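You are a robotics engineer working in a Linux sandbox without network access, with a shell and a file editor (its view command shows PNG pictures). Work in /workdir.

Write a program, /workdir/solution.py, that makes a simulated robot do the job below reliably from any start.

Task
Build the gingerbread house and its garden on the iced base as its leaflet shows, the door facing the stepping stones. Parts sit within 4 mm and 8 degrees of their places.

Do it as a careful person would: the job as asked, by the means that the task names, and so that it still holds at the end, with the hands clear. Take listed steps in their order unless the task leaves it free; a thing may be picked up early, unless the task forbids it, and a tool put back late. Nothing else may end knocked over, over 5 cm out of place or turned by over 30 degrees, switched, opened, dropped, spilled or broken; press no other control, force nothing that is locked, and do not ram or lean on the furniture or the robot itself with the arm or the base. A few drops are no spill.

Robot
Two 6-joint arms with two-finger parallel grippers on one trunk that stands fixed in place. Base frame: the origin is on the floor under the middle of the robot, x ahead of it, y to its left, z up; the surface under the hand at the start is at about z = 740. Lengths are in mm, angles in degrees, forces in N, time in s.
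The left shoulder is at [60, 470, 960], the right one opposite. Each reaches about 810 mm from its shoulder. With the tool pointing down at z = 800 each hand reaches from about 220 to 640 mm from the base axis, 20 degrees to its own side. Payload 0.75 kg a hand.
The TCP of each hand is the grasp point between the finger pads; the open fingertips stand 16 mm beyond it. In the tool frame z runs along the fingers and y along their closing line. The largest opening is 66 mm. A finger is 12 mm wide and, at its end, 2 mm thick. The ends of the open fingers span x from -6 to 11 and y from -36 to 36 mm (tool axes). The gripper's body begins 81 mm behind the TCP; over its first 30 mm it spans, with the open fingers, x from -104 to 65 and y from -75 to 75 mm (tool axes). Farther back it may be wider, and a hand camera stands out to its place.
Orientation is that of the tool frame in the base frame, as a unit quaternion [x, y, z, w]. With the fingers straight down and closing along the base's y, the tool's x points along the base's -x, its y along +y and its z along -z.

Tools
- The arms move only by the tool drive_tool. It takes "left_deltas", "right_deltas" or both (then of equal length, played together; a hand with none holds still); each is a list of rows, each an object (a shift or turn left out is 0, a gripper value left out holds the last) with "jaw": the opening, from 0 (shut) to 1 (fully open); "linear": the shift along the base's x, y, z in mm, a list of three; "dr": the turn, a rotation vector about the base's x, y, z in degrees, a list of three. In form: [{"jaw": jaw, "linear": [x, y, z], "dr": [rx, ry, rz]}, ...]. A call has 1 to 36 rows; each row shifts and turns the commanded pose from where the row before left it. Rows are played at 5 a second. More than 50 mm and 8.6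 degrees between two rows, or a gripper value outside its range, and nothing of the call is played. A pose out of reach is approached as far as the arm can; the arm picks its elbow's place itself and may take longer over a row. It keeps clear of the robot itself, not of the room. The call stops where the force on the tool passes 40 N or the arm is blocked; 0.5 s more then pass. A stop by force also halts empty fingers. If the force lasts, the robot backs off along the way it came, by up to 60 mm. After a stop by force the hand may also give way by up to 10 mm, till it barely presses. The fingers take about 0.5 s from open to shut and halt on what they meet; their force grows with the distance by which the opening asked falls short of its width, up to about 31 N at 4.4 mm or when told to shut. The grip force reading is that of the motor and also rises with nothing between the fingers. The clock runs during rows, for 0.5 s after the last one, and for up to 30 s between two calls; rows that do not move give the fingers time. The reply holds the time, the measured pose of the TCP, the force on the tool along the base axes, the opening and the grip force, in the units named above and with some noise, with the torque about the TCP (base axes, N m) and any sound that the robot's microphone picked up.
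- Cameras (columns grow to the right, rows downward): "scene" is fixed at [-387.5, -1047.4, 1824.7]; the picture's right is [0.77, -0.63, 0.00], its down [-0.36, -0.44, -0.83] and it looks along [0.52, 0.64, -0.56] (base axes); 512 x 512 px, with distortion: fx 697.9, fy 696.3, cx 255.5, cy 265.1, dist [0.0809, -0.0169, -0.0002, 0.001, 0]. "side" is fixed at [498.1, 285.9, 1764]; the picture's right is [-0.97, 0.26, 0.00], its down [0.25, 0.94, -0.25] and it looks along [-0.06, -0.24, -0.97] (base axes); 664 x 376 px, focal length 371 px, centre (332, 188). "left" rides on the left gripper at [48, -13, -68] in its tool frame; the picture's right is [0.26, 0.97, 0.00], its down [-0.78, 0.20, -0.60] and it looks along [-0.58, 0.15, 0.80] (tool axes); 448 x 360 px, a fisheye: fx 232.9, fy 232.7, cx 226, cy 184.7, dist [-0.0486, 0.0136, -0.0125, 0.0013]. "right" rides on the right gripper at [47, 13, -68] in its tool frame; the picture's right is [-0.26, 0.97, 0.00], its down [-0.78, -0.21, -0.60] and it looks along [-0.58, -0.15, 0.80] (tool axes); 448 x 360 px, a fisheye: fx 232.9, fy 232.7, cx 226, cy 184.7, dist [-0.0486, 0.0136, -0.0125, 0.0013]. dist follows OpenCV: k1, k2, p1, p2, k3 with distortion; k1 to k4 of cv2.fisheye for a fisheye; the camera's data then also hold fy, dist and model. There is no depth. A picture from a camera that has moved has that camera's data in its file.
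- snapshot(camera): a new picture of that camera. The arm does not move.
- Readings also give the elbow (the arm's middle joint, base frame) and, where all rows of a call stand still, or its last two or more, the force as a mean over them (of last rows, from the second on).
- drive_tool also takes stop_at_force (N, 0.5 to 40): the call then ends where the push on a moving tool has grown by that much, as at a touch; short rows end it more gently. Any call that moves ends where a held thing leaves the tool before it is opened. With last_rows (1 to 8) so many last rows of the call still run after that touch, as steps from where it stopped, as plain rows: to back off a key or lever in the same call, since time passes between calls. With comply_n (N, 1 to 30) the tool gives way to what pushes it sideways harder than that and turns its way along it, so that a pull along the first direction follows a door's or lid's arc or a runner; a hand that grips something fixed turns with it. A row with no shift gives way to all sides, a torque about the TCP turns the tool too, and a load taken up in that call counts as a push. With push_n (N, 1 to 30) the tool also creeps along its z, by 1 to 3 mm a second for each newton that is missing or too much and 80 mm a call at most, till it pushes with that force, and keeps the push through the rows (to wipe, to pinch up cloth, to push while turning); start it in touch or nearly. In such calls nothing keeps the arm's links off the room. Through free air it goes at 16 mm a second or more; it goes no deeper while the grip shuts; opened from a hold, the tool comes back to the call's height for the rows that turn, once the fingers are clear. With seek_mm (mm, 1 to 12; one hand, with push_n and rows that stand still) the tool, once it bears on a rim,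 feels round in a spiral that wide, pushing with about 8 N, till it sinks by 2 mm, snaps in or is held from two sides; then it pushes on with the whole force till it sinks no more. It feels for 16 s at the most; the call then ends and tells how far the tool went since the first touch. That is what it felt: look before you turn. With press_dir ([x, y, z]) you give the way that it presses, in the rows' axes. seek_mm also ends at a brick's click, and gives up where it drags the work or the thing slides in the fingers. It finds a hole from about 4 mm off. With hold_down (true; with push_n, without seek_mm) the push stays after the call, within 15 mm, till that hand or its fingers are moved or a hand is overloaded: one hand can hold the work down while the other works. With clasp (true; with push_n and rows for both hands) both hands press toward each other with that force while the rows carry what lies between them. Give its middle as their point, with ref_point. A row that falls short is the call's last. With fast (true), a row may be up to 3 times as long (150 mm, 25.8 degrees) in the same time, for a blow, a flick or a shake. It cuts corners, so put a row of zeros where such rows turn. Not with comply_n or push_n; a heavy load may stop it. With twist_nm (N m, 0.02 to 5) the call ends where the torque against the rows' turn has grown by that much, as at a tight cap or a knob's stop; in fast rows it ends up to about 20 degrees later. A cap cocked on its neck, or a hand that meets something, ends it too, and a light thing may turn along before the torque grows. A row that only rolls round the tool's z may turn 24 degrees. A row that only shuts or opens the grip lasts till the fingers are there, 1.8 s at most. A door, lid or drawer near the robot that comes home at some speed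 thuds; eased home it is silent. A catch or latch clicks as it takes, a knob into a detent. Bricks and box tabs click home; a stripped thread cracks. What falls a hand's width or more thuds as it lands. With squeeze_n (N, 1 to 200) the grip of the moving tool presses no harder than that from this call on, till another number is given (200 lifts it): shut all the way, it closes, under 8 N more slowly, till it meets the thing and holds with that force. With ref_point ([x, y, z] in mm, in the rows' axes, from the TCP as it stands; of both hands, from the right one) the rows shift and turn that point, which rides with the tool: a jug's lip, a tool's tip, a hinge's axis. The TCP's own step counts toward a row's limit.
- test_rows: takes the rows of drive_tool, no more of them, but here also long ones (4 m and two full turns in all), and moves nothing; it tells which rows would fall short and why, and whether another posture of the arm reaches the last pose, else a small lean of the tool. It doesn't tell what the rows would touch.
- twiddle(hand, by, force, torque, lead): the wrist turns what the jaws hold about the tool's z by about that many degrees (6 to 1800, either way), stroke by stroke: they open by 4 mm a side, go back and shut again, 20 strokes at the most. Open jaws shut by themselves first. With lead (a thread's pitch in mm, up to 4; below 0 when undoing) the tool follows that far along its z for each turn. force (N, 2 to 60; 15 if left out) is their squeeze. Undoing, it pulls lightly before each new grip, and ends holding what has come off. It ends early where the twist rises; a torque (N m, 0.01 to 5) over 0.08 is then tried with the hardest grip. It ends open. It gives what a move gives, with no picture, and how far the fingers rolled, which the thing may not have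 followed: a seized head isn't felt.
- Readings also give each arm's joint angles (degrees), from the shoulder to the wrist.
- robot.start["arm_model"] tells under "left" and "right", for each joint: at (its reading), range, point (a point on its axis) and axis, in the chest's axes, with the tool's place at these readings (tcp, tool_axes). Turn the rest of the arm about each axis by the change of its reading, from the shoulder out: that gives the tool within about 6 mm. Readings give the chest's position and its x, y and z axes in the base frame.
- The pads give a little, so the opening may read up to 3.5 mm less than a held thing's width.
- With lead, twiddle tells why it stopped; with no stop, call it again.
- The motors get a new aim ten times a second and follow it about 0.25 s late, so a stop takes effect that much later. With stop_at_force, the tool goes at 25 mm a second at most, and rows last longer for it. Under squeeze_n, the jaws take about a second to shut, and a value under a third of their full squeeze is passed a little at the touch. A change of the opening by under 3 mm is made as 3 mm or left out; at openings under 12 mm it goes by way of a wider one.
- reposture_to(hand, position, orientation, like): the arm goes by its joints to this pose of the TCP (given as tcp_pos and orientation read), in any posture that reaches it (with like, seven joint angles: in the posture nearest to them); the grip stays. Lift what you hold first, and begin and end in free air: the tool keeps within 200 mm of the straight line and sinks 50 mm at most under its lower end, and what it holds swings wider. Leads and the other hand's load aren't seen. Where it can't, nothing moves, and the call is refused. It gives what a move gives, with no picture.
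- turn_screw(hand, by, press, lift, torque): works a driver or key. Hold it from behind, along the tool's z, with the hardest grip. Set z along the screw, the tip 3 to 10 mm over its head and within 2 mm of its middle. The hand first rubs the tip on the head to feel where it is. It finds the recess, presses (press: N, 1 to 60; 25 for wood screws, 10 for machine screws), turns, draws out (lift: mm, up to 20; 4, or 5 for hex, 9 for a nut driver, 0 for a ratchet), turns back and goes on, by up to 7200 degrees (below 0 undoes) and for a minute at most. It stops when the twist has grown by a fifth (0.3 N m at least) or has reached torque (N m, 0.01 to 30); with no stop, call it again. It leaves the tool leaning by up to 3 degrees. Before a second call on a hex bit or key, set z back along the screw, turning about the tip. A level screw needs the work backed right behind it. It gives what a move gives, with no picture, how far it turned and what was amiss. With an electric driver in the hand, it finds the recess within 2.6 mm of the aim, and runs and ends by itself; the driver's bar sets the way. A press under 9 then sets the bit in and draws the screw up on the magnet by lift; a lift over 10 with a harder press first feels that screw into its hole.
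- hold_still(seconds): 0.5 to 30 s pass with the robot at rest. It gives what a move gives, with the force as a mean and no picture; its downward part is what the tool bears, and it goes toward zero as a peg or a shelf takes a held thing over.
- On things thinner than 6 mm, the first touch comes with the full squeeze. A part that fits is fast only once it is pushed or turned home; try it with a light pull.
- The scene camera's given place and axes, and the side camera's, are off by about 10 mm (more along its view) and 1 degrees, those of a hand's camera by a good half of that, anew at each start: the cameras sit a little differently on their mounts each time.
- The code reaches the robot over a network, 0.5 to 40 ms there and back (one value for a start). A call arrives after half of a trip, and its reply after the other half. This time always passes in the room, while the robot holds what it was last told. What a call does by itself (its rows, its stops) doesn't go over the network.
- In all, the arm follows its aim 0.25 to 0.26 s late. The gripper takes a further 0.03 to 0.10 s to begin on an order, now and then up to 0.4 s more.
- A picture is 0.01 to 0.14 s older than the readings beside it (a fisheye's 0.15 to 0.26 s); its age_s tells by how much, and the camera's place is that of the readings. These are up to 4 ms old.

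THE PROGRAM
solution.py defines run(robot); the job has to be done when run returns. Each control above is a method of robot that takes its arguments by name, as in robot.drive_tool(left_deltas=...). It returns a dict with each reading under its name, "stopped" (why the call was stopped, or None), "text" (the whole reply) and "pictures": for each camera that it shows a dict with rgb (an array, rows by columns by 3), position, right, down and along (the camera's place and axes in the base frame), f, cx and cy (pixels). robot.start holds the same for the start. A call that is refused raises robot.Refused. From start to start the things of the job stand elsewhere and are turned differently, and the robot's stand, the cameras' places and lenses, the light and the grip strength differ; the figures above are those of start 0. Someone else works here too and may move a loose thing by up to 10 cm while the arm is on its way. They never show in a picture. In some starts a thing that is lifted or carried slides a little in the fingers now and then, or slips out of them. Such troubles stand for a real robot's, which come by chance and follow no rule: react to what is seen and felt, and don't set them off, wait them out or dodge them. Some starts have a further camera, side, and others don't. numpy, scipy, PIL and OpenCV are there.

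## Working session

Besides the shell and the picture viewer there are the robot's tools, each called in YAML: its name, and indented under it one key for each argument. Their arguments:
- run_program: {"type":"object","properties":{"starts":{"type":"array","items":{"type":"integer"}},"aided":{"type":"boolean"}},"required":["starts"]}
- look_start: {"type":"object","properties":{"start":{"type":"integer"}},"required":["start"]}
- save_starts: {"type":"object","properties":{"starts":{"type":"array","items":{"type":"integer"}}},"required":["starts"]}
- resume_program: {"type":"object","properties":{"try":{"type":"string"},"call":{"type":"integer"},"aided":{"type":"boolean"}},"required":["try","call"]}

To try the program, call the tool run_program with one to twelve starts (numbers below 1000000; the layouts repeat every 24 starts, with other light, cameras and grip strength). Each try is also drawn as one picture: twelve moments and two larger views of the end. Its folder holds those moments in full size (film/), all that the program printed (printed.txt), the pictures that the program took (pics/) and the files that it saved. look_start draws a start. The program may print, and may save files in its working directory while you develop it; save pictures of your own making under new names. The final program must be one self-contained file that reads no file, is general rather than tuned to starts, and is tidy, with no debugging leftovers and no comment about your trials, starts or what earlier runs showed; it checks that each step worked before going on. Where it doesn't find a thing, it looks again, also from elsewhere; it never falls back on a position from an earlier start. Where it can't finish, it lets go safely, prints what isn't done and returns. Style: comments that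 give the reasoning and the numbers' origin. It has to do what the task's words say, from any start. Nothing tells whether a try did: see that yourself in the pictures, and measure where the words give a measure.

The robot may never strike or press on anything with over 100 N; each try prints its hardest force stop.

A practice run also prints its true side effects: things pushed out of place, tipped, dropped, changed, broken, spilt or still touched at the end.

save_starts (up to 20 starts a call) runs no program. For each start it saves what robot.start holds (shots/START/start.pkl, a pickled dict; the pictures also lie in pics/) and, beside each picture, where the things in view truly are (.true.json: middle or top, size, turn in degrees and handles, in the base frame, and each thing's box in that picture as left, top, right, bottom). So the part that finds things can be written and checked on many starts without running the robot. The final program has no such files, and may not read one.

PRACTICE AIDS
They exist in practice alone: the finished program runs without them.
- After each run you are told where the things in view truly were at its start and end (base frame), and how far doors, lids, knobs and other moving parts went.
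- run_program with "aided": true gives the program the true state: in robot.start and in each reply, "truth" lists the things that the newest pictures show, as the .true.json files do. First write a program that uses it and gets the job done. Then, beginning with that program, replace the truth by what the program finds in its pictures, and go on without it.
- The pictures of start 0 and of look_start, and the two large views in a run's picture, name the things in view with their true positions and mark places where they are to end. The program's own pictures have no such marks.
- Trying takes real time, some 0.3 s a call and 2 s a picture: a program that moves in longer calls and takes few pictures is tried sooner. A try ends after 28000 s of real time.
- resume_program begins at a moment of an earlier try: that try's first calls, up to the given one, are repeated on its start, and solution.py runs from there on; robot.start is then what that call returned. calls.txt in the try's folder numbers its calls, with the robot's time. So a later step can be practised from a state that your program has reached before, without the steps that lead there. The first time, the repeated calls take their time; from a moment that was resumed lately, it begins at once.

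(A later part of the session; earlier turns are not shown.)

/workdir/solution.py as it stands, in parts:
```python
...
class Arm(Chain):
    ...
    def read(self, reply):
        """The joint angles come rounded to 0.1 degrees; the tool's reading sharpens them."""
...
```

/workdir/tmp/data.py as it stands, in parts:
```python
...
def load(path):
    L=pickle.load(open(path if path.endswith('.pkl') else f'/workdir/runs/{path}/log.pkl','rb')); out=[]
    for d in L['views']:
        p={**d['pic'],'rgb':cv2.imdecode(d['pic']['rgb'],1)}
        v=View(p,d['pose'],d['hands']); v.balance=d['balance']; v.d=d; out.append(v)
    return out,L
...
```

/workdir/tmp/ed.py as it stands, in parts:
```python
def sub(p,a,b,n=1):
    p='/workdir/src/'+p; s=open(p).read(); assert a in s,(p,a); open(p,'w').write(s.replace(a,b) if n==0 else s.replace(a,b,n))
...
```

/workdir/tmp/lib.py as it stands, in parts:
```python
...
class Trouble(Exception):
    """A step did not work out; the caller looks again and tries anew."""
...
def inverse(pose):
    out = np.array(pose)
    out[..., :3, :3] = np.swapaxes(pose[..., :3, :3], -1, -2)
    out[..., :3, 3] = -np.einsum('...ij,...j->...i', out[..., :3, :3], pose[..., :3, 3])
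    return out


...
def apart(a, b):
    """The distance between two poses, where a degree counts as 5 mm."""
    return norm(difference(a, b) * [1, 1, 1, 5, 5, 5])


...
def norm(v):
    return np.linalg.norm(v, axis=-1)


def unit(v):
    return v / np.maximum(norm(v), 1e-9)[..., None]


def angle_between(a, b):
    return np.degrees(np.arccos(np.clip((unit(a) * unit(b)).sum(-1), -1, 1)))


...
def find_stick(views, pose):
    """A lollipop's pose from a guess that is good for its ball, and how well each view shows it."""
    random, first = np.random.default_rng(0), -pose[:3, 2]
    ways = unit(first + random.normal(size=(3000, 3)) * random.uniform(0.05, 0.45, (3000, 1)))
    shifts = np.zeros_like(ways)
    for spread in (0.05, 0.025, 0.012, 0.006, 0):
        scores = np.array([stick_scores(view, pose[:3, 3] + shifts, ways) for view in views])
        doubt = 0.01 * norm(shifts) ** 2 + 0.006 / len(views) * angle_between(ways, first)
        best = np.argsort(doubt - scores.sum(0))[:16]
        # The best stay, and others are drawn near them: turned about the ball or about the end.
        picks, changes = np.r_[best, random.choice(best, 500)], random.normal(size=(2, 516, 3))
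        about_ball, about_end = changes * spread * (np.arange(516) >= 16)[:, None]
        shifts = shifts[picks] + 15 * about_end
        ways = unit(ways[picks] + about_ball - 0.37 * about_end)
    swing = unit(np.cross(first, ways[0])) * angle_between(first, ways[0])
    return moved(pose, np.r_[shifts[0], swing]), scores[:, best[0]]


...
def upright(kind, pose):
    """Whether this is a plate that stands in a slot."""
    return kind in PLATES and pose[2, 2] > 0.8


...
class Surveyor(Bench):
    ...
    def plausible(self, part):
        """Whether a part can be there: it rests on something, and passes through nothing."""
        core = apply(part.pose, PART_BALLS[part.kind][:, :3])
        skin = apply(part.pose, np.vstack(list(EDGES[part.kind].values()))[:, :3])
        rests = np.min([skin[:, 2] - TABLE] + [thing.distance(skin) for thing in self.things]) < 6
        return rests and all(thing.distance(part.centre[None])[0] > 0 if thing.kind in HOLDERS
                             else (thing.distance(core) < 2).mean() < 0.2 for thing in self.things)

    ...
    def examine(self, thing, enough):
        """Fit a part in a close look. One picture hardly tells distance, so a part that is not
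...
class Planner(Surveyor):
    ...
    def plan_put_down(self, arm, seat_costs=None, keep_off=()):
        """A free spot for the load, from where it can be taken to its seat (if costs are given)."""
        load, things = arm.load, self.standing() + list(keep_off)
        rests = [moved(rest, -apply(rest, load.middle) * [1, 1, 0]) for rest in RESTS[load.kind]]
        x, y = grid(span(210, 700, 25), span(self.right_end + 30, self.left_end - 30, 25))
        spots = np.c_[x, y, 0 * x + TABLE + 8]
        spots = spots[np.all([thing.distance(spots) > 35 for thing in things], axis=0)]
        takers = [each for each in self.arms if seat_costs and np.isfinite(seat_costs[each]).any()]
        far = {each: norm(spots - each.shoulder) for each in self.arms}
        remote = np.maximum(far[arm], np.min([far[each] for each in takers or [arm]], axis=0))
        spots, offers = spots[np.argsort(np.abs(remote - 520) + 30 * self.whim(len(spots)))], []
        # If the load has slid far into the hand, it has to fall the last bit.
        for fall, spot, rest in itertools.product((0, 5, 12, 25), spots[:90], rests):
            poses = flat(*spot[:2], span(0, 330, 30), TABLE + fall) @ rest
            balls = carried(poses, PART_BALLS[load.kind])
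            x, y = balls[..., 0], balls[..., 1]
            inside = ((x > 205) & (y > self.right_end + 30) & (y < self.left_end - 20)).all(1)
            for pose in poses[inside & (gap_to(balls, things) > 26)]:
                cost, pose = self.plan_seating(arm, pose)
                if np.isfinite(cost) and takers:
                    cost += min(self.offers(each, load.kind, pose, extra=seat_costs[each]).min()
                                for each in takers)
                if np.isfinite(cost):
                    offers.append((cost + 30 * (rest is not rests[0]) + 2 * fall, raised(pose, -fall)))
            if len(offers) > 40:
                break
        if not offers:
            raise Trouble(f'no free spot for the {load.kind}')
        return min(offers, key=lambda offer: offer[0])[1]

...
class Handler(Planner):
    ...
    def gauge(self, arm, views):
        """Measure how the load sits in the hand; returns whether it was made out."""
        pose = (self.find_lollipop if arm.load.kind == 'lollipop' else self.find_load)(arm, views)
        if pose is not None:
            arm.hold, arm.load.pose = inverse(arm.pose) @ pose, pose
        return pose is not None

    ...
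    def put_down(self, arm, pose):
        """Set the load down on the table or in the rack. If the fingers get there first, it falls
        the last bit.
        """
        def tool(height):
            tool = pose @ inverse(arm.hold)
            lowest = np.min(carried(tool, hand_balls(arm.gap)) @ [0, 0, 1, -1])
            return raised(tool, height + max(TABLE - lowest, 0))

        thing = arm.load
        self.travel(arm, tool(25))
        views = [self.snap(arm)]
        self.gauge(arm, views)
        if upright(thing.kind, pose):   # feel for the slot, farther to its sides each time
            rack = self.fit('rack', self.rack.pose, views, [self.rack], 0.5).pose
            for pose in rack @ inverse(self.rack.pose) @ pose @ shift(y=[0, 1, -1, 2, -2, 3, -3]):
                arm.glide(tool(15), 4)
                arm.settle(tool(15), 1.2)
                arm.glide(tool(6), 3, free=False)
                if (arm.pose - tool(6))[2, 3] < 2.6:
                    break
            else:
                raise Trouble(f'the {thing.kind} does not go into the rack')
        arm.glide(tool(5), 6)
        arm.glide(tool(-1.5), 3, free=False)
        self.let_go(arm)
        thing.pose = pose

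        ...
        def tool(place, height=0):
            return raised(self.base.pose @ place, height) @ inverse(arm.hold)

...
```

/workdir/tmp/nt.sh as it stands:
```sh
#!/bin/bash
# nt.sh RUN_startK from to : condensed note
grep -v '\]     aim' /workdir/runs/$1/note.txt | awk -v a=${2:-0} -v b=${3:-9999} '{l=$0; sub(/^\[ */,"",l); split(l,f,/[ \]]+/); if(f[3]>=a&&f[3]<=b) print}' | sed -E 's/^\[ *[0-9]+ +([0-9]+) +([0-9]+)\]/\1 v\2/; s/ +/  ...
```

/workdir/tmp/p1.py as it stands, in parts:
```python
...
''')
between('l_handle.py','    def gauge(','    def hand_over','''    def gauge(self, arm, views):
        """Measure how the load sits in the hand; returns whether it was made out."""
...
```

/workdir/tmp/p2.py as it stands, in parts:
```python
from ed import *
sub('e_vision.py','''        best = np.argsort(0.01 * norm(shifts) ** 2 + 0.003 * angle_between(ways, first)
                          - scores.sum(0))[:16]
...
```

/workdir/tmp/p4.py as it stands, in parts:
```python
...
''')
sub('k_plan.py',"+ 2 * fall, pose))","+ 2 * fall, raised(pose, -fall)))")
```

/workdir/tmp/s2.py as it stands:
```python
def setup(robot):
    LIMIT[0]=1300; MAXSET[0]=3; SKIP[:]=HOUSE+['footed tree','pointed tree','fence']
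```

```bash
cd /workdir; cat src/i_survey.py
```

```text
# ---------------------------------------------------------------------------------------------
# Finding things
# ---------------------------------------------------------------------------------------------

def upright(kind, pose):
    """Whether this is a plate that stands in a slot."""
    return kind in PLATES and pose[2, 2] > 0.8


def misfit(thing, pose):
    """How far a part is from a pose: mm at its middle, and degrees. A round part may spin."""
    angle = norm(difference(thing.pose, pose)[3:])
    if SOLIDS[thing.kind][0].thick is None:
        angle = angle_between(thing.pose[:3, 2], pose[:3, 2])
    return norm(thing.centre - apply(pose, thing.middle)), angle


class Surveyor(Bench):
    """The bench, with the means to find out what stands where."""
    # Points to look at so that the pictures cover all of the table that the arms can reach.
    LOOKOUTS = [(500, -40), (290, -40), (660, -130), (660, -360), (470, -230), (480, -420),
                (280, -330), (280, 180), (430, 290), (610, 270)]

    def __init__(self, robot):
        super().__init__(robot)
        self.calibration = Calibration(self.arms)
        self.missing = []   # the parts whose place is not known
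        self.overviews = 0

    def base_in(self, view):
        """The base's pose in one view, free in all six ways: the camera's own errors go in too."""
        others = self.standing(self.base) + [arm.load for arm in self.arms if arm.load]
        if self.base:
            fit = Fit('base', self.base.pose, [view], [4, 4, 3, 1, 1, 1.5], others)
            if fit.match > 0.75 and fit.count > 60:
                return fit
        fits = [Fit('base', pose, [view], [8, 8, 12, 4, 4, 2])
                for pose in sweep('base', flat(0, 0, 0), [view])]
        fits = [fit for fit in fits if fit.match > 0.7 and fit.count > 90]
        return max(fits, key=lambda fit: fit.match * fit.count, default=None)

    def calibrate(self, rounds):
        """Look at the base from postures as unlike each other as may be."""
        for arm in self.arms:
            seen, lookouts = [], itertools.cycle([(520, -30), (480, 90), (520, -130), (360, 0)])

            def unlike(ways, q):
                apart = [norm((q - earlier) * [1.5, 1.5, 1, 1, 1, 0.5]) for earlier in seen]
                steep = angle_between(ways, Z)
                return np.maximum(steep - 35, 0) / 4 - (np.min(apart, 0) / 12 if seen else 0)

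            fit = self.base
            for _ in range(rounds + 5):
                spot = np.r_[self.base.centre[:2] if fit else next(lookouts), TABLE + BASE_TOP + 1]
                view = self.look(spot, [arm], (215, 260, 340) if fit else (300, 380), unlike)
                fit = self.base_in(view)
                if fit:
                    seen.append(arm.q)
                    self.place_base(self.calibration.add(arm, view, fit))
                    self.weigh_colours(arm, view, fit)
                if len(seen) == rounds:
                    break
            else:
                raise Trouble('the iced base was not found')

    def weigh_colours(self, arm, view, fit):
        """The icing is white: it tells the camera's colour cast."""
        x, y = grid(span(-120, 120, 12), span(-84, 84, 12))
        points = apply(fit.pose, np.c_[x, y, 0 * x + BASE_TOP])
        pixels = view.project(points[view.shows(points, self.standing(self.base))])
        rgb = sample(view.rgb, pixels[None])[0]
        rgb = rgb[(rgb.max(1) < 250) & (rgb[:, 2] > np.median(rgb[:, 2]) - 15)]
        if len(rgb) > 20:
            self.balance[arm] = (self.balance[arm] + np.median(rgb[:, 1:2] / rgb, axis=0)) / 2

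    def place_base(self, pose):
        if not self.base:
            self.base = Thing('base', pose)
            self.things.append(self.base)
        for thing in self.things:
            if thing.seat is not None:
                thing.pose = pose @ thing.seat
        self.base.pose = pose

    def fit(self, kind, guess, views, but=(), loose=1.0):
        """Fit a thing that rests on something: it slides and turns more than it tips or rises."""
        pivot, spread = shift(*Thing(kind, guess).centre), [3, 3, 1, 1.5, 1.5, 3]
        if upright(kind, guess):
            pivot, spread = guess, [3, 1, 0.7, 3, 1, 1.5]
        elif kind == 'lollipop':
            down = TABLE + BALL_RADIUS - guess[2, 3]   # a ball that is so low lies on the table
            guess = raised(guess, down * (down > -5))
            pivot, spread = shift(*guess[:3, 3]), [3, 3, 0.2 if down > -5 else 2, 6, 6, 6]
        elif kind not in RESTS:
            spread = [3, 3, 0.2, 0.03, 0.03, 2]
        others = [thing for thing in self.things if thing not in but]
        return Fit(kind, guess, views, loose * np.array(spread), others, pivot)

    def survey(self):
        """Find the kit's holders and all its parts."""
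        self.things, self.missing = [self.base], [kind for kind, _ in PARTS]
        views = self.overview()
        guesses = flat(*grid(span(730, 930, 4), span(-150, 250, 4)), 0)   # it faces the robot
        self.things.append(self.best_fit(
            'leaflet', guesses[[agreements('leaflet', guesses, views, 3).argmax()]], views).thing)
        self.find_rack(views)
        self.far_end, self.left_end = np.inf, self.rack.centre[1] + 125
        guesses = sweep('block', flat(0, 0, 0), views, self.things, 3, self.resting_on(False, 30))
        self.things.append(self.best_fit('block', guesses, views).thing)
        self.right_end = self.things[-1].centre[1] - 115   # the table ends soon after the block
        self.find_missing(views)
        self.floor = TABLE

    def overview(self):
        """Pictures of the whole table, each time from other places."""
        offset = 45 * bool(self.overviews) * turn(2, 137.5 * self.overviews)[:3, 0]
        views, self.overviews = [], self.overviews + 1
        for spot in self.LOOKOUTS:
            with contextlib.suppress(Trouble):
                views.append(self.look([*spot, TABLE + 20] + offset, distances=(260, 300, 340)))
        return views

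    def best_fit(self, kind, guesses, views, but=(), least=0.25):
        fits = [self.fit(kind, guess, views, but) for guess in guesses]
        if not fits or max(fit.match for fit in fits) < least:
            raise Trouble(f'the {kind} was not found')
        return max((fit for fit in fits if fit.match >= least), key=lambda fit: fit.evidence)

    def find_rack(self, views):
        """Find the rack and its plates.

        Adds slanting views to the list: from above, a plate in the rack is a mere line.
        """
        rough = self.best_fit('rack', sweep('rack', flat(0, 0, 0), views, self.things, 1), views,
                              least=0).pose
        rough = rough @ turn(2, 180 * (rough[0, 0] < 0))
        views += [self.look(apply(rough, [x, 0, 50]), distances=(200, 240, 280),
                            wish=from_side(Z - lean * rough[:3, 0], 0.4))
                  for x, lean in ((-110, 1.1), (-60, 0.6), (20, 0.6), (100, 0.6))]
        # One slot looks like the next, so only the rack's ends tell where its middle is, and it
        # takes the plates to tell which parts of it are in sight.
        guesses, known = rough @ shift(span(-82, 82, 41)), len(self.things)
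        self.rack = self.best_fit('rack', guesses, views[-4:]).thing
        self.things.append(self.rack)
        self.find_racked(views)
        slots = np.array([thing.pose[:3, 3] for thing in self.things[known + 1:]]).reshape(-1, 3)
        holding = (np.abs(apply(inverse(guesses), slots)[..., 0]) < 135).all(1)
        self.rack.pose = self.best_fit('rack', guesses[holding], views[-4:], [self.rack]).pose
        self.find_racked(views)

    def find_missing(self, views):
        self.find_racked(views)
        for x, lean in ((100, -0.5), (-100, -0.8), (0, 0.5), (100, 0.5)):   # plates hide each other
            if set(self.missing) & set(PLATES):
                with contextlib.suppress(Trouble):
                    way = np.sign(self.rack.pose[0, 0]) * self.rack.pose[:3, 0]
                    spots = self.rack.centre + x * way + np.outer((-30, 0, 30), Y) + 55 * Z
                    views = views + [self.look(spots, wish=from_side(Z + lean * way, 0.3))]
                    self.find_racked(views[-1:])
        for kind in sorted(self.missing, key=lambda kind: kind == 'stem'):   # the faintest is last
            with contextlib.suppress(Trouble):
                self.things.append(Thing(kind, self.search(kind, views)))
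                self.missing.remove(kind)

    def resting_on(self, holder, margin=4.0):
        """Tells where something can lie: on the bare table, or else on a holder's bare top."""
        things = self.standing()

        def allowed(ground):
            low, high = (ground * [1, 1, 0] + (TABLE + height) * Z for height in (3, 24))
            if holder:
                taken = [t.distance(high, margin) < margin for t in things if t.kind in RESTS]
                return ~np.any(taken, axis=0) & np.any(
                    [t.distance(low, 0.1) <= 0 for t in things if t.kind in HOLDERS], axis=0)
            return np.all([t.distance(low, margin) >= margin for t in things]
                          + [ground[..., 1] < self.left_end], axis=0)
        return allowed

    def find_racked(self, views):
        """Look for the missing plates in the rack's slots, in the views that face each slot best."""
        fits = []
        for slot in RACK_SLOTS:
            line = apply(self.rack.pose, np.c_[[slot] * 9, span(-88, 88, 22), [45] * 9])

            def worth(view):
                ways = view.eye - line
                facing = np.minimum(np.abs(unit(ways) @ self.rack.pose[:3, 0]), 0.55)
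                return view.shows(line, self.things) @ (facing / norm(ways) ** 2)

            best = sorted(views, key=worth)[-4:]
            for kind in sorted(set(self.missing) & set(PLATES)):
                room = 96 - SOLIDS[kind][0].size[0]
                places, leans = grid(span(-room, room, 2), (-9, 0, 9))
                poses = self.rack.pose @ flat(slot, places, 90, RACK_FLOOR) @ turn(0, leans)
                scores = agreements(kind, poses, best, 2)
                while scores.max() > 2.4 * len(best):
                    peak = scores.argmax()
                    scores[np.abs(places - places[peak]) < (100 - room) * 0.6] = 0
                    fits.append(self.fit(kind, poses[peak], best))
        for fit in sorted(fits, key=lambda fit: -fit.evidence):
            if (fit.thing.kind in self.missing and self.plausible(fit.thing)
                    and fit.match > (0.35 if len(views) > 1 else 0.55) and fit.count > 25):
                self.missing.remove(fit.thing.kind)
                self.things.append(fit.thing)

    def lying(self, kind, views):
        """Batches of poses at which a part may lie, the likeliest ways of lying first."""
        for holder in (True, False) if kind in ('cap', 'candy stick') else (False, True):
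            level, allowed = TABLE + 19 * holder, self.resting_on(holder)
            for rest in RESTS[kind][::-1 if kind == 'stem' else 1]:
                yield sweep(kind, raised(rest, level), views, self.things, 4, allowed)
            if kind == 'lollipop':   # over an edge or leaning in the block's hole: go by its ball
                for height, lean in [(BALL_RADIUS, 75)] + [(30, 25)] * holder:
                    for ball in sweep(kind, shift(z=level + height), views, self.things, 1,
                                      allowed):
                        yield ball @ turn(2, span(0, 340, 20)) @ turn(0, lean)
        yield [self.base.pose @ seat for each, seat in PARTS if each == kind]
        yield sweep(kind, raised(RESTS[kind][0], TABLE + 19), views, self.things, 4)

    def search(self, kind, views):
        """The pose of a part of this kind that is not among the known things."""
        def nearest(spot):
            return [view for view in sorted(views, key=lambda view: norm(view.eye - spot))
                    if view.shows(spot[None])[0]][:3]

        batches = ([self.fit(kind, guess, nearest(Thing(kind, guess).centre)) for guess in batch]
                   for batch in self.lying(kind, views))
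        for fits in batches:
            fits = [fit for fit in fits if fit.share > 0.3 and self.plausible(fit.thing)]
            for fit in sorted(fits, key=lambda fit: -fit.share)[:2]:
                fit = self.confirm(fit)
                if fit:
                    return fit.pose
        raise Trouble(f'a {kind} was not found')

    def plausible(self, part):
        """Whether a part can be there: it rests on something, and passes through nothing."""
        core = apply(part.pose, PART_BALLS[part.kind][:, :3])
        skin = apply(part.pose, np.vstack(list(EDGES[part.kind].values()))[:, :3])
        rests = np.min([skin[:, 2] - TABLE] + [thing.distance(skin) for thing in self.things]) < 6
        return rests and all(thing.distance(part.centre[None])[0] > 0 if thing.kind in HOLDERS
                             else (thing.distance(core) < 2).mean() < 0.2 for thing in self.things)

    def refit(self, kind, guess, views, but=(), looseness=(1, 3, 6)):
        """Fit a part that may have shifted or tipped: ever more loosely till it matches well.

        A plate slides along its slot, and leans in it by up to 12 degrees, or by twice that if it
        was knocked; a lollipop rolls. A loose fit may slide along the line of sight, so it has to
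        match clearly better.
        """
        best, steps = (-1, None), [shift()]
        if upright(kind, guess):
            steps += [*turn(0, [-8, 8, -18, 18]), *shift([-10, 10, -20, 20])]
        elif kind == 'lollipop' and len(looseness) > 1:
            steps += [*inverse(guess) @ shift(*guess[:3, 3]) @ turn(2, span(0, 340, 20)) @ turn(0, 80)]
        for loose in looseness:
            for step in steps if loose == looseness[0] else steps[:1]:
                fit = self.fit(kind, guess @ step, views, but, loose)
                if loose > 1:
                    fit = self.fit(kind, fit.pose, views, but, 1.5)
                score = fit.match * (fit.count > 12) - 0.025 * (loose - 1)
                score -= min(norm(difference(shift(), step)) / 400, 0.06)
                best = max(best, (score, fit), key=lambda pair: pair[0])
                if score > 0.72:
                    break
            if best[0] > (0.45 if upright(kind, guess) else 0.7):
                break
        return best[1]

    def examine(self, thing, enough):
        """Fit a part in a close look. One picture hardly tells distance, so a part that is not
        quite as thought gets a second, from aside. A standing stem is a mere disc from above.
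        """
        def first(ways, _):
            return 0.1 * np.abs(angle_between(ways, Z) - 28 * (thing.kind == 'stem'))

        def aside(ways, q):
            apart = angle_between(ways, views[0].eye - thing.centre)
            return 0.15 * np.abs(apart - 45) + first(ways, q) / 3

        spots, views = apply(thing.pose, PART_BALLS[thing.kind][:, :3]), []
        for wish in (across(thing.pose, 1.0) if upright(thing.kind, thing.pose) else first, aside):
            views.append(self.look(spots, wish=wish, but=[thing]))
            fit = self.refit(thing.kind, thing.pose, views, [thing])
            if fit.match > enough and misfit(thing, fit.pose)[0] < 3.5:
                break
        return fit

    def confirm(self, fit):
        """Bear a fit out by close looks."""
        try:
            fit = self.examine(fit.thing, 0.8)
        except Trouble:
            return None
        sure = fit.match > (0.64 if fit.thing.kind == 'stem' else 0.5) and fit.count > 20
        if fit.thing.kind == 'cap':   # only the dark hole in its underside tells which way up it is
            view, ring = fit.views[0], apply(turn(2, span(0, 315, 45)), 8 * X)
            red = sample(view.rgb, view.project(fit.thing.centre + 7 * Z + [0 * ring, ring]))[..., 0]
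            sure &= (red[0, 0] < 0.6 * np.median(red[1])) == (fit.pose[2, 2] < 0)
        return fit if sure and self.plausible(fit.thing) else None
```

```bash
cd /workdir/tmp; cat ov.py | head -30; python3 ov.py 032_start116:29,30,82; cd ..; tmp/nt.sh 032_start120 | grep -v "gauge\|sight_base\|confirm" | head -70
```

```text
"ov.py RUN:view,view RUN:view.. : overlays of whole views"
from sv import *
ims=[]
for a in sys.argv[1:]:
    r,ids=a.split(':'); V,L=load(r)
    for i in map(int,ids.split(',')): ims.append(label(overlay(V[i],1.5 if sum(x.count(',')+1 for x in sys.argv[1:])<=4 else 1),'%s %d %s'%(r,i,V[i].d['arm'])))
sheet(ims,2 if len(ims)<=4 else 3)
299 v39 prepare missing [] ['base [500 54 749]', 'leaflet [812 21 875]', 'rack [459 317 747]', 'block [399 -178 749]', 'roof [551 -135 756]', 'roof [694 -287 756]', 'cand
322 v40 drag base [356 49 749] [-140 0 -0]
382 v46 find_holder base [361 48 749] -177
388 v47 inspect stem [482 -324 760]m0.71 n72 [0.4 0.5 -1 -1.4 0.3 0.6]
394 v48 pregrasp m0.91 n74 [-0.3 -0.1 0 0.7 -0.3 0.1]
404 v48 closed 17.7/18 force 5.7 [0.1 0.1 -0.6 -0 0.2 -0.1]
407 v49 pick True stem [480 -324 781] right tilt 19 gap 17.7 slack 38
423 v52 lower stem right tilt 22 slack 19
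443 v58 verify SEATED stem [316 93 766]m0.65 n122 [0 -0 0.2 -0.2 0.1 -0.1]
457 v60 inspect lollipop [392 -203 774]m0.24 n174 [1 0.6 -1.1 3.6 -1.3 -4.4]
465 v61 pregrasp m0.70 n65 [0 0.1 0.8 -0.5 -0.7 0.1]
475 v61 closed 21.2/23 force 4.8 [1 1.2 0.3 -0.2 0.2 -0.3]
478 v62 pick True lollipop [389 -201 798] right tilt 31 gap 21.2 slack 43
499 v65 lower lollipop right tilt 46 slack 17
521 v73 verify SEATED lollipop [444 103 775]m0.78 n131 [4 -0.2 0.4 5.2 0.3 -0.5]
528 v74 inspect lollipop [545 -281 747]m1.00 n72 [0.2 0.7 -0 1.2 0.4 -0]
536 v75 pregrasp m0.98 n91 [1 -0.7 0 -0 1.9 -0.1]
546 v75 closed 20.6/23 force 5.3 [-0.4 -0.3 0.9 -0 -0 0.2]
549 v76 pick True lollipop [546 -281 767] right tilt 32 gap 20.6 slack 17
565 v79 lower lollipop right tilt 61 slack 23
584 v85 lower lollipop right tilt 50 slack 23
601 v91 lower lollipop right tilt 47 slack 23
618 v97 lower lollipop right tilt 48 slack 23
631 v101 lower lollipop right tilt 44 slack 22
648 v107 lower lollipop right tilt 51 slack 24
665 v113 lower lollipop right tilt 48 slack 23
682 v119 lower lollipop right tilt 49 slack 23
700 v125 lower lollipop right tilt 49 slack 24
718 v131 lower lollipop right tilt 51 slack 24
734 v137 lower lollipop right tilt 48 slack 23
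755 v145 lower lollipop right tilt 44 slack 21
775 v151 step TROUBLE the lollipop does not go in [('step', 2642), ('build_in', 2607), ('seat', 2376)]
830 v160 follow base [361 48 749]m0.91 n1169 [-0.2 -0.2 0.3 0 -0 -0.1]
830 v160 follow rack [459 317 747]m0.84 n719 [0.4 -0.7 -0.4 0 0 0]
830 v160 follow block [399 -178 749]m0.75 n610 [1.3 1.7 -0.2 0 0 0.1]
857 v165 verify SEATED lollipop [444 104 775]m0.81 n72 [3 -1.7 0.9 3.1 -2 0.8]
857 v165 verify SEATED stem [316 93 766]m0.62 n244 [-0.1 0.2 0.1 0.7 -0 0.1]
857 v165 review done
857 v165 take_stock missing []
881 v166 put_down [277 -148 751]
891 v168 inspect lollipop [263 -129 748]m0.92 n156 [4.9 13.9 -0.2 -1 1.5 14.3]
896 v169 pregrasp m1.00 n90 [0.4 -0 0 -0.3 -0.6 0.2]
906 v169 closed 20.0/23 force 6.6 [-0.5 -0.3 0 -0 0 0.2]
910 v170 pick True lollipop [263 -130 768] right tilt 28 gap 20.0 slack 38
936 v173 step TROUBLE no free spot for the lollipop [('step', 2642), ('build_in', 2614), ('plan_put_down', 2001)]
985 v181 follow base [362 48 749]m0.86 n1152 [-0.7 -0.2 0.4 0 0 -0.1]
985 v181 follow rack [459 317 747]m0.84 n708 [0.2 -0.8 -0.5 0 0 0]
985 v181 follow block [399 -178 749]m0.77 n978 [1.4 1.1 -0.7 0 0 0.2]
1009 v185 verify SEATED lollipop [444 104 775]m0.51 n266 [3.8 -1.5 0.3 3.6 5.3 0.4]
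1009 v185 verify SEATED stem [316 93 766]m0.67 n181 [-0.2 0.2 0.2 -0.2 0.7 0.1]
1009 v185 review done
1009 v185 take_stock missing []
1009 v185 step TROUBLE no free spot for the lollipop [('step', 2642), ('build_in', 2614), ('plan_put_down', 2001)]
1052 v192 follow base [361 48 749]m0.95 n699 [-0.7 -0.1 0.2 0 0 -0]
1052 v192 follow rack [459 317 747]m0.83 n451 [0.5 -0.7 -0.6 0 0 -0.2]
1052 v192 follow block [399 -178 749]m0.77 n657 [1.6 1.6 -0.5 0 0 0.2]
1072 v196 verify SEATED lollipop [444 104 775]m0.57 n181 [4 -1.5 0.4 6.2 1.5 1]
1072 v196 verify SEATED stem [316 93 766]m0.67 n239 [0.2 0.3 -0.7 0.6 -0.6 0.2]
1072 v196 review done
1072 v196 take_stock missing []
1072 v196 step TROUBLE no free spot for the lollipop [('step', 2642), ('build_in', 2614), ('plan_put_down', 2001)]
1072 v196 Traceback (most recent call last):
 ~~~~~~^^
 ~~~~~~~~~^^
 ~^^^^^^^^^^^^
 ^^^^^^^^^^^^^^^^^^^^^^^^^^
TimeoutError: time

1078 v197 end; waited 907 cpu 186 calls 767
```

View /workdir/tmp/a.png

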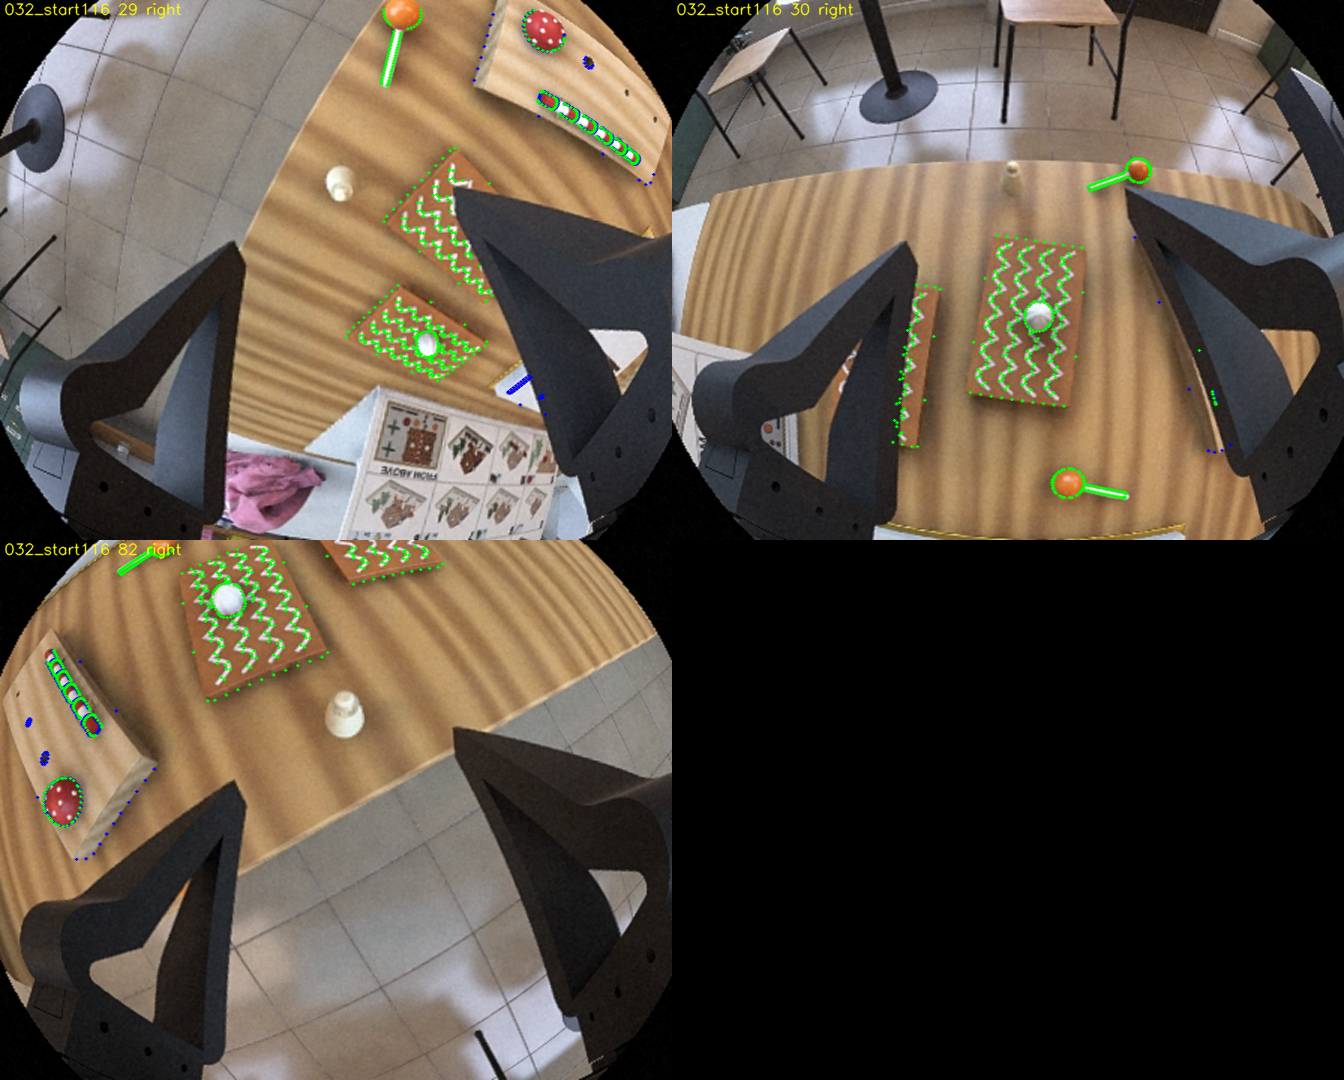

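```bash
cd /workdir/tmp; cat st.py; cat > q1.py <<'EOF'
from sv import *
V,L=load('032_start120')
for i in range(168,174):
    v=V[i]; tool=v.d['pose']@inverse(v.d['mount'])
    for t in v.d['things']:
        if t[3]: H=inverse(tool)@t[1]; print(i,v.d['arm'],H[:3,2].round(2),H[:3,3].round(1))
EOF
python3 q1.py; python3 ov.py 032_start120:169,170,171,172; sed -n '/^RESTS/,/^$/p' ../src/c_shapes.py; ../tmp/nt.sh 032_start117 | grep -i "trouble\|stop\|refus\|follow\|drag"
```

```text
"state(V,i): a Builder on a kinematic stand-in, as things stood at view i"
from sv import *
import lib as S
class Rb:
    class Refused(Exception): pass
    def __init__(s,k): s.start=pickle.load(open(f'/workdir/shots/{k%24}/start.pkl','rb'))
def state(V,i,k=0):
    b=S.Builder(Rb(k)); d=V[i].d
    for arm in b.arms:
        w=[v for v in V[:i+2] if v.d['arm']==arm.name][-1].d if arm.name!=d['arm'] else d
        arm.reading,arm.zero,arm.mount=w['reading'],w['zero'],w['mount']; arm.gap=w.get('gap',66)
        def go(path,gap=None,free=True,arm=arm):
            arm.reading=path[-1]-arm.zero; arm.gap=arm.gap if gap is None else gap
            if arm.load: arm.load.pose=arm.pose@arm.hold
        arm.follow=go; arm.anchor=lambda:None
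    for kind,p,seated,held in d['things']:
        t=S.Thing(kind,p); b.things.append(t)
        if kind=='base': b.base=t
        if kind=='rack': b.rack=t; b.left_end=355
        if kind=='block': b.right_end=t.centre[1]-115
        if seated:
            t.seat=inverse(b.base.pose)@p
        if held:
            arm=min(b.arms,key=lambda a:norm(a.pose[:3,3]-t.centre)); arm.load=t; arm.hold=inverse(arm.pose)@p; arm.grasp=inverse(arm.hold)
            arm.width={'lollipop':23,'roof':19,'stem':18,'cap':28.5,'candy stick':9}.get(kind,6.5); arm.gap=arm.width-2
    r0=[t for t in next(v for v in V if any(t[0]=='rack' for t in v.d['things']) and any(t[0]=='block' for t in v.d['things'])).d['things'] if t[0]=='rack'][0]
    b.rack_place=S.Thing('rack',r0[1]); b.left_end=b.rack_place.centre[1]+125; b.floor,b.far_end=TABLE,np.inf; b.arranged=True
    return b
169 right [-0.71  0.41 -0.57] [ 3.3 -0.  11.5]
170 right [-0.72  0.4  -0.57] [ 3.3  0.4 13.4]
171 right [-0.57  0.38 -0.73] [ 3.3  0.3 14.2]
172 left [ 0.65 -0.48 -0.59] [ 20.6 -15.7  59.9]
173 left [ 0.42 -0.37 -0.83] [320.3  93.1  99.1]
RESTS = {kind: [shift(z=SOLIDS[kind][0].thick / 2) @ turn(0, 90)] for kind in PLATES}
RESTS.update({'roof': [shift()], 'candy stick': [shift(z=4.5) @ turn(0, 90)],
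              'lollipop': [shift(z=BALL_RADIUS) @ turn(0, 79.8)],
              'stem': [shift(z=9.2) @ turn(0, 99.4) @ shift(z=-19), shift()],
              'cap': [shift(), shift(z=15.3) @ turn(0, 180)]})

244 v32 drag rack [465 328 747] [-60 0 -0]
322 v39 drag base [315 78 749] [-220 40 -0]
1156 v217 put_down TROUBLE the right arm did not get there: it lags [('put_down', 2254), ('glide', 1022), ('follow', 1009), ('play', 990)]
1203 v225 follow base [332 74 748]m0.95 n1095 [0 -1.4 0.4 -0 -0 -0.5]
1203 v225 follow rack [466 329 746]m0.77 n500 [0.3 -0.1 -0.3 -0 -0 -0.1]
1203 v225 follow block [457 -233 750]m0.65 n775 [-0.6 1.9 0.3 0 -0 -0]
```

View /workdir/tmp/a.png

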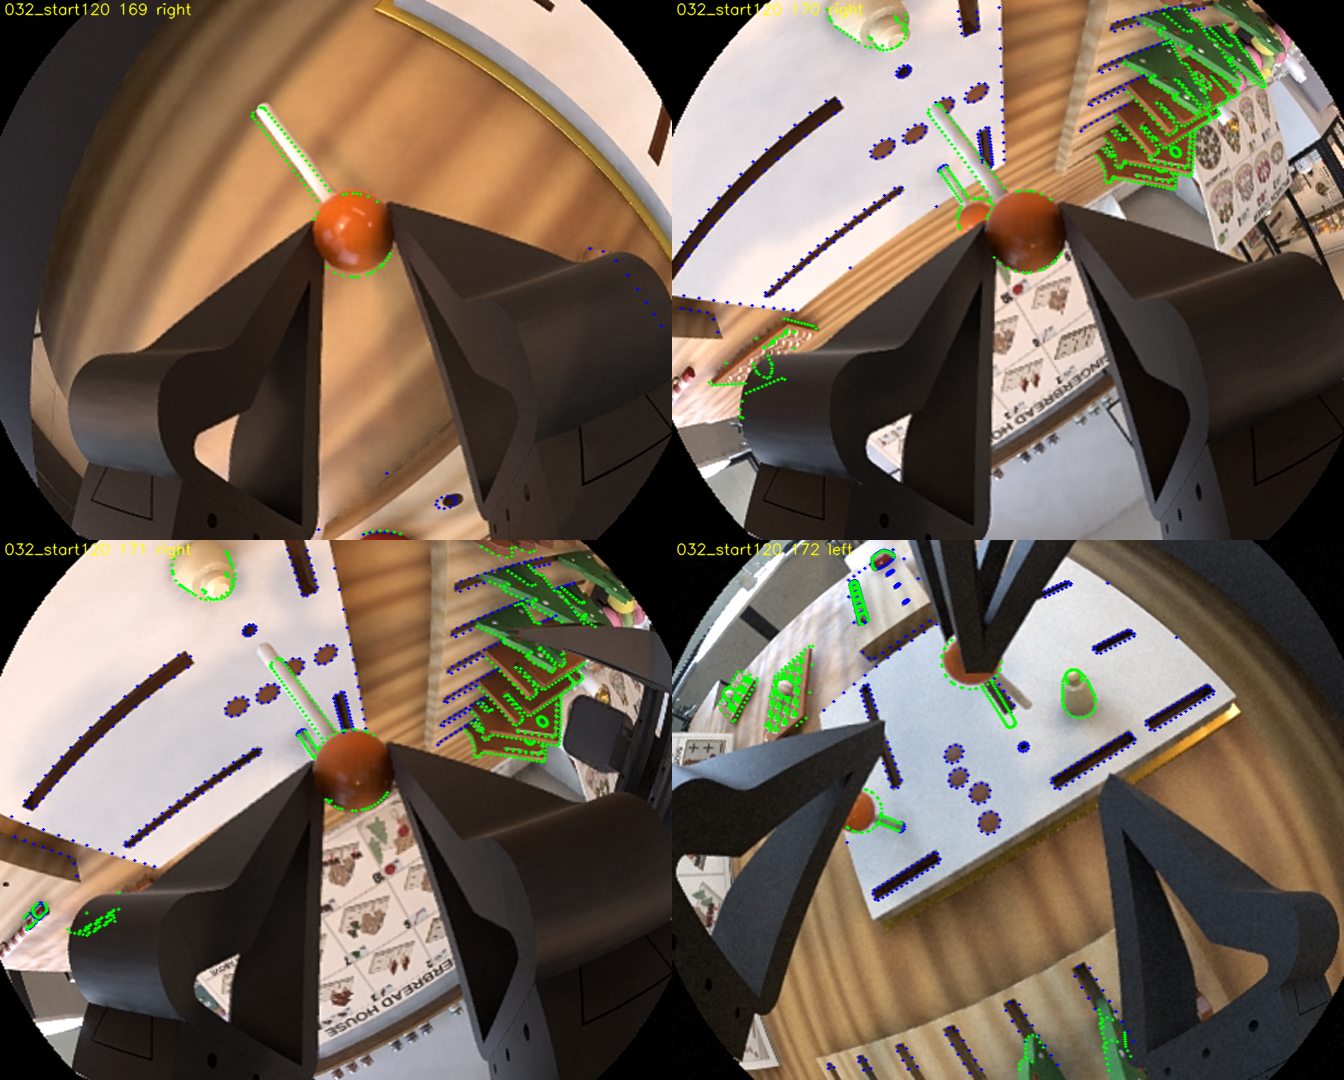

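```bash
cd /workdir/tmp; ./nt.sh 032_start117 205 226; ./nt.sh 032_start117 30 50 | grep "find_h\|drag"; tail -5 ../runs/032_start117/calls.txt | cut -c1-200; python3 ov.py 032_start117:215,216,217,218
```

```text
1091 v205 gauge v1 try0 m0.70 n65 [-1.1 0.1 1.4 -0.3 -0.9 -0.4] 
1091 v205 pick True lollipop [342 -254 767] right tilt 29 gap 21.0 slack 36
1100 v206 gauge v1 try0 m0.74 n64 [1.3 0.1 0.2 -0.7 0.5 0.9] 
1106 v208 gauge v2 try0 m0.79 n65 [-0.2 -0.4 0.4 -0.1 0.4 0] 
1106 v208 lower lollipop right tilt 50 slack 26
1115 v210 sight_base m0.68 n332 [-0.8 0.3 0.4] | m0.94 n144 [0.7 0.2 0.8] | m0.93 n185 [0.6 1 -0.3]
1115 v210 gauge v2 try0 m0.66 n51 [-1.7 0.2 1.5 0.4 0 -0.9] AT [0.2 -2 10.9 0 0.8 0.6]
1119 v212 sight_base m0.67 n308 [0.2 -0 0.2] | m0.96 n122 [0.9 0.2 0.8] | m0.91 n186 [0.5 0.9 -0.4]
1119 v212 gauge v2 try0 m0.49 n40 [-0.6 -0.4 0.8 0.2 0.3 -0.3] AT [0.1 -0.8 4.5 3.9 -0.4 -0.7]
1123 v214 sight_base m0.57 n278 [-0.4 0 0.1] | m0.98 n97 [1 0.4 0.7] | m0.89 n181 [0.4 1.1 -0.5]
1123 v214 gauge v2 try0 m0.57 n61 [-0.4 0.2 0.4 -1.7 3.5 -11.7] AT [-0.4 -2.6 0.1 82.4 -36.8 -104.9]
1134 v216 gauge v2 try0 m0.51 n64 [0.3 -0.1 0 10 -1.1 -8.4] 
1148 v217 gauge v1 try11 m0.76 n79 [0.6 0.2 -0.9 -1 6.3 0.6] 
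1156 v217 put_down TROUBLE the right arm did not get there: it lags [('put_down', 2254), ('glide', 1022), ('follow', 1009), ('play', 990)]
1203 v225 follow base [332 74 748]m0.95 n1095 [0 -1.4 0.4 -0 -0 -0.5]
1203 v225 follow rack [466 329 746]m0.77 n500 [0.3 -0.1 -0.3 -0 -0 -0.1]
1203 v225 follow block [457 -233 750]m0.65 n775 [-0.6 1.9 0.3 0 -0 -0]
244 v32 drag rack [465 328 747] [-60 0 -0]
253 v34 find_holder rack [466 329 746] -10
322 v39 drag base [315 78 749] [-220 40 -0]
370 v45 find_holder base [332 73 748] -93
1017 1336.0 s drive_tool
1018 1336.7 s drive_tool
1019 1336.7 s snapshot
1020 1340.0 s drive_tool
1021 1340.0 s snapshot
```

View /workdir/tmp/a.png

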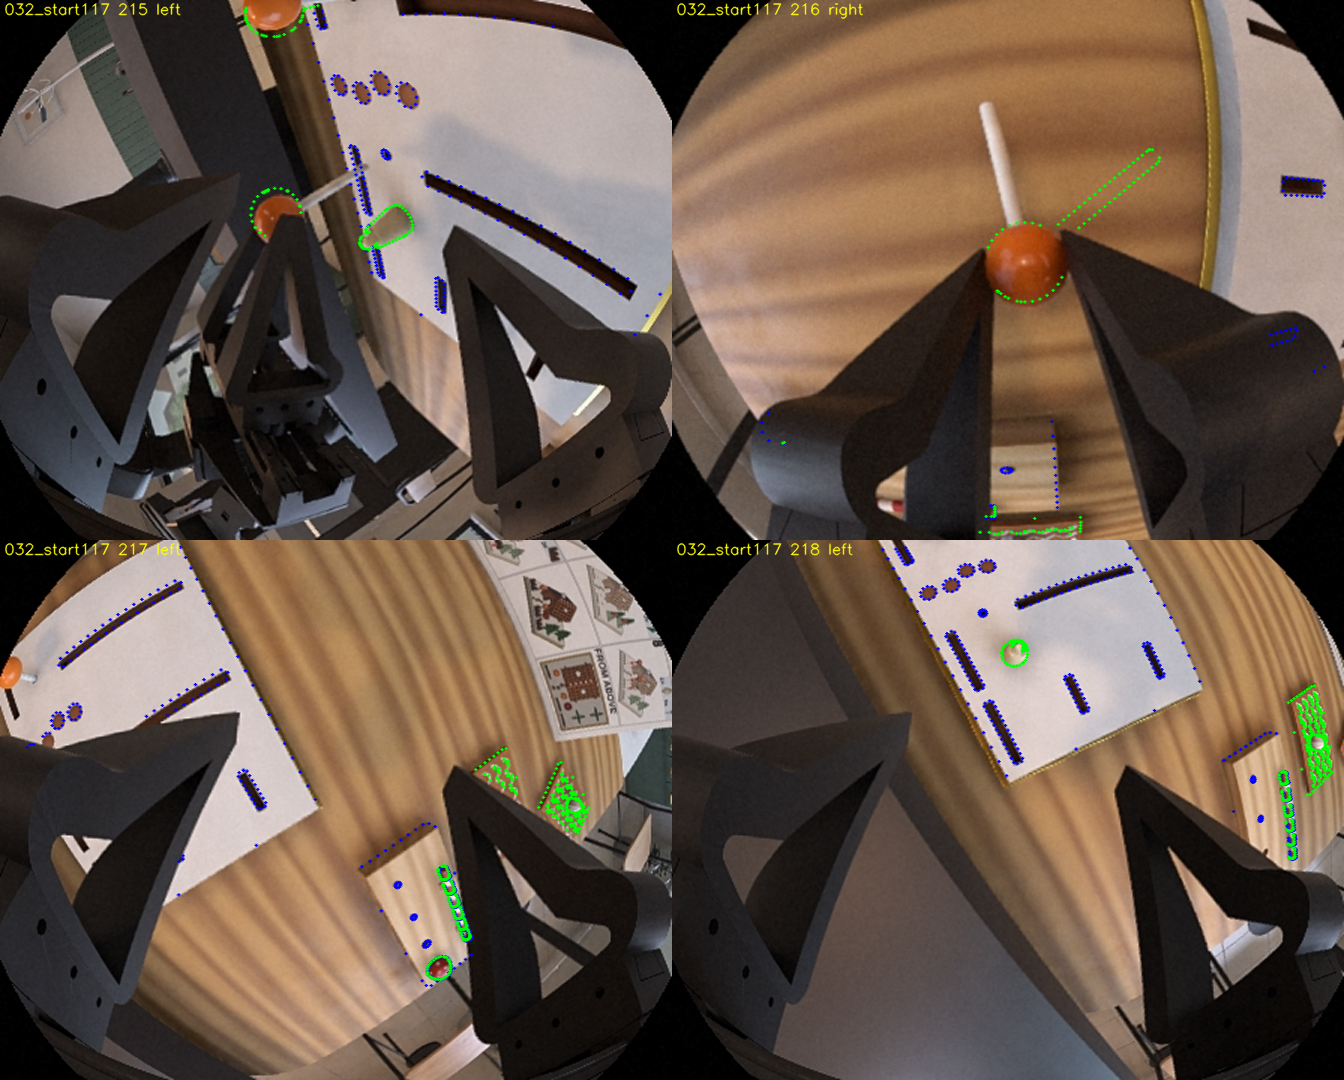

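```bash
cd /workdir/tmp; grep -n "def apart" -A5 ../src/a_maths.py; cat > p3.py <<'EOF'
from ed import *
sub('e_vision.py','''    ways = unit(first + random.normal(size=(3000, 3)) * random.uniform(0.05, 0.45, (3000, 1)))
''','''    ways = unit(first + random.normal(size=(6000, 3)) * np.geomspace(0.05, 2, 6000)[:, None])
''')
sub('e_vision.py','''        doubt = 0.01 * norm(shifts) ** 2 + 0.006 / len(views) * angle_between(ways, first)
        best = np.argsort(doubt - scores.sum(0))[:16]
''','''        doubt = 0.006 / len(views) * np.minimum(angle_between(ways, first), 40)
        best = np.argsort(doubt + 0.01 * norm(shifts) ** 2 - scores.sum(0))[:16]
''')
sub('l_handle.py','''        self.gauge(arm, views)
        if upright(thing.kind, pose):   # feel''','''        self.gauge(arm, views)
        if apart(arm.pose, tool(25)) > 35:
            raise Trouble(f'the {thing.kind} has shifted in the hand')
        if upright(thing.kind, pose):   # feel''')
sub('i_survey.py','''        try:
            fit = self.examine(fit.thing, 0.8)
        except Trouble:
            return None
        sure = fit.match > (0.64 if fit.thing.kind == 'stem' else 0.5) and fit.count > 20
''','''        least = 0.64 if fit.thing.kind == 'stem' else 0.5   # pale wood may pass for a stem
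        try:
            fit = self.examine(fit.thing, 0.8)
            if least - 0.12 < fit.match <= least and self.plausible(fit.thing):
                fit = self.examine(fit.thing, 0.8)
        except Trouble:
            return None
        sure = fit.match > least and fit.count > 20
''')
sub('k_plan.py','''        # If the load has slid far into the hand, it has to fall the last bit.
        for fall, spot, rest in itertools.product((0, 5, 12, 25), spots[:90], rests):''','''        # If the load has slid far into the hand, it has to fall the last bit.
        for fall, spot, rest in itertools.product((0, 5, 12, 25, 45), spots[:90], rests):''')
EOF
python3 p3.py; cd ..; python3 build.py tmp/dbg.py tmp/e16.py tmp/s2.py; cd tmp; cat > sk5.py <<'EOF'
from lib import *
import lib,pickle,sys,time
D=[d for d in pickle.load(open('SK.pkl','rb')) if (d[0],d[1]) not in (('112',178),('116',204)) and angle_between(d[2][1].eye-d[4][:3,3],Z)>33]
E=[];S=[];t=time.time()
for run,i,vs,base,pose in D:
    P,sc=find_stick(vs,pose); Q=inverse(base)@P; w=-Q[:3,2]; at=Q[:3,3]+w*(18-Q[2,3])/w[2]
    E.append(min((at[:2]-[x,-52] for x in(-85,2)),key=norm)); S.append(sc)
E=norm(np.array(E)); print(len(E),np.percentile(E,[25,50,75,90,100]),'>1.5: %d'%(E>1.5).sum(),np.percentile(S,[0,10,50],axis=0).T.ravel(),(time.time()-t)/len(E))
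EOF
python3 sk5.py
```

```text
76:def apart(a, b):
77-    """The distance between two poses, where a degree counts as 5 mm."""
78-    return norm(difference(a, b) * [1, 1, 1, 5, 5, 5])
79-
80-
81-def moved(pose, step):
51 [0.49396388 0.77161834 1.12554521 2.05676335 3.91231201] >1.5: 11 [0.11623424 0.2757782  0.42749315 0.23269765 0.28394042 0.37976475] 0.2623891409705667
```

```bash
cd /workdir; sed -i 's/if apart(arm.pose, tool(25)) > 35:/if apart(arm.pose, tool(25)) > 70:/' src/l_handle.py; python3 build.py tmp/dbg.py tmp/e16.py tmp/s2.py; python3 -c "import ast;ast.parse(open('solution.py').read())"
```

```text
(no output)
```

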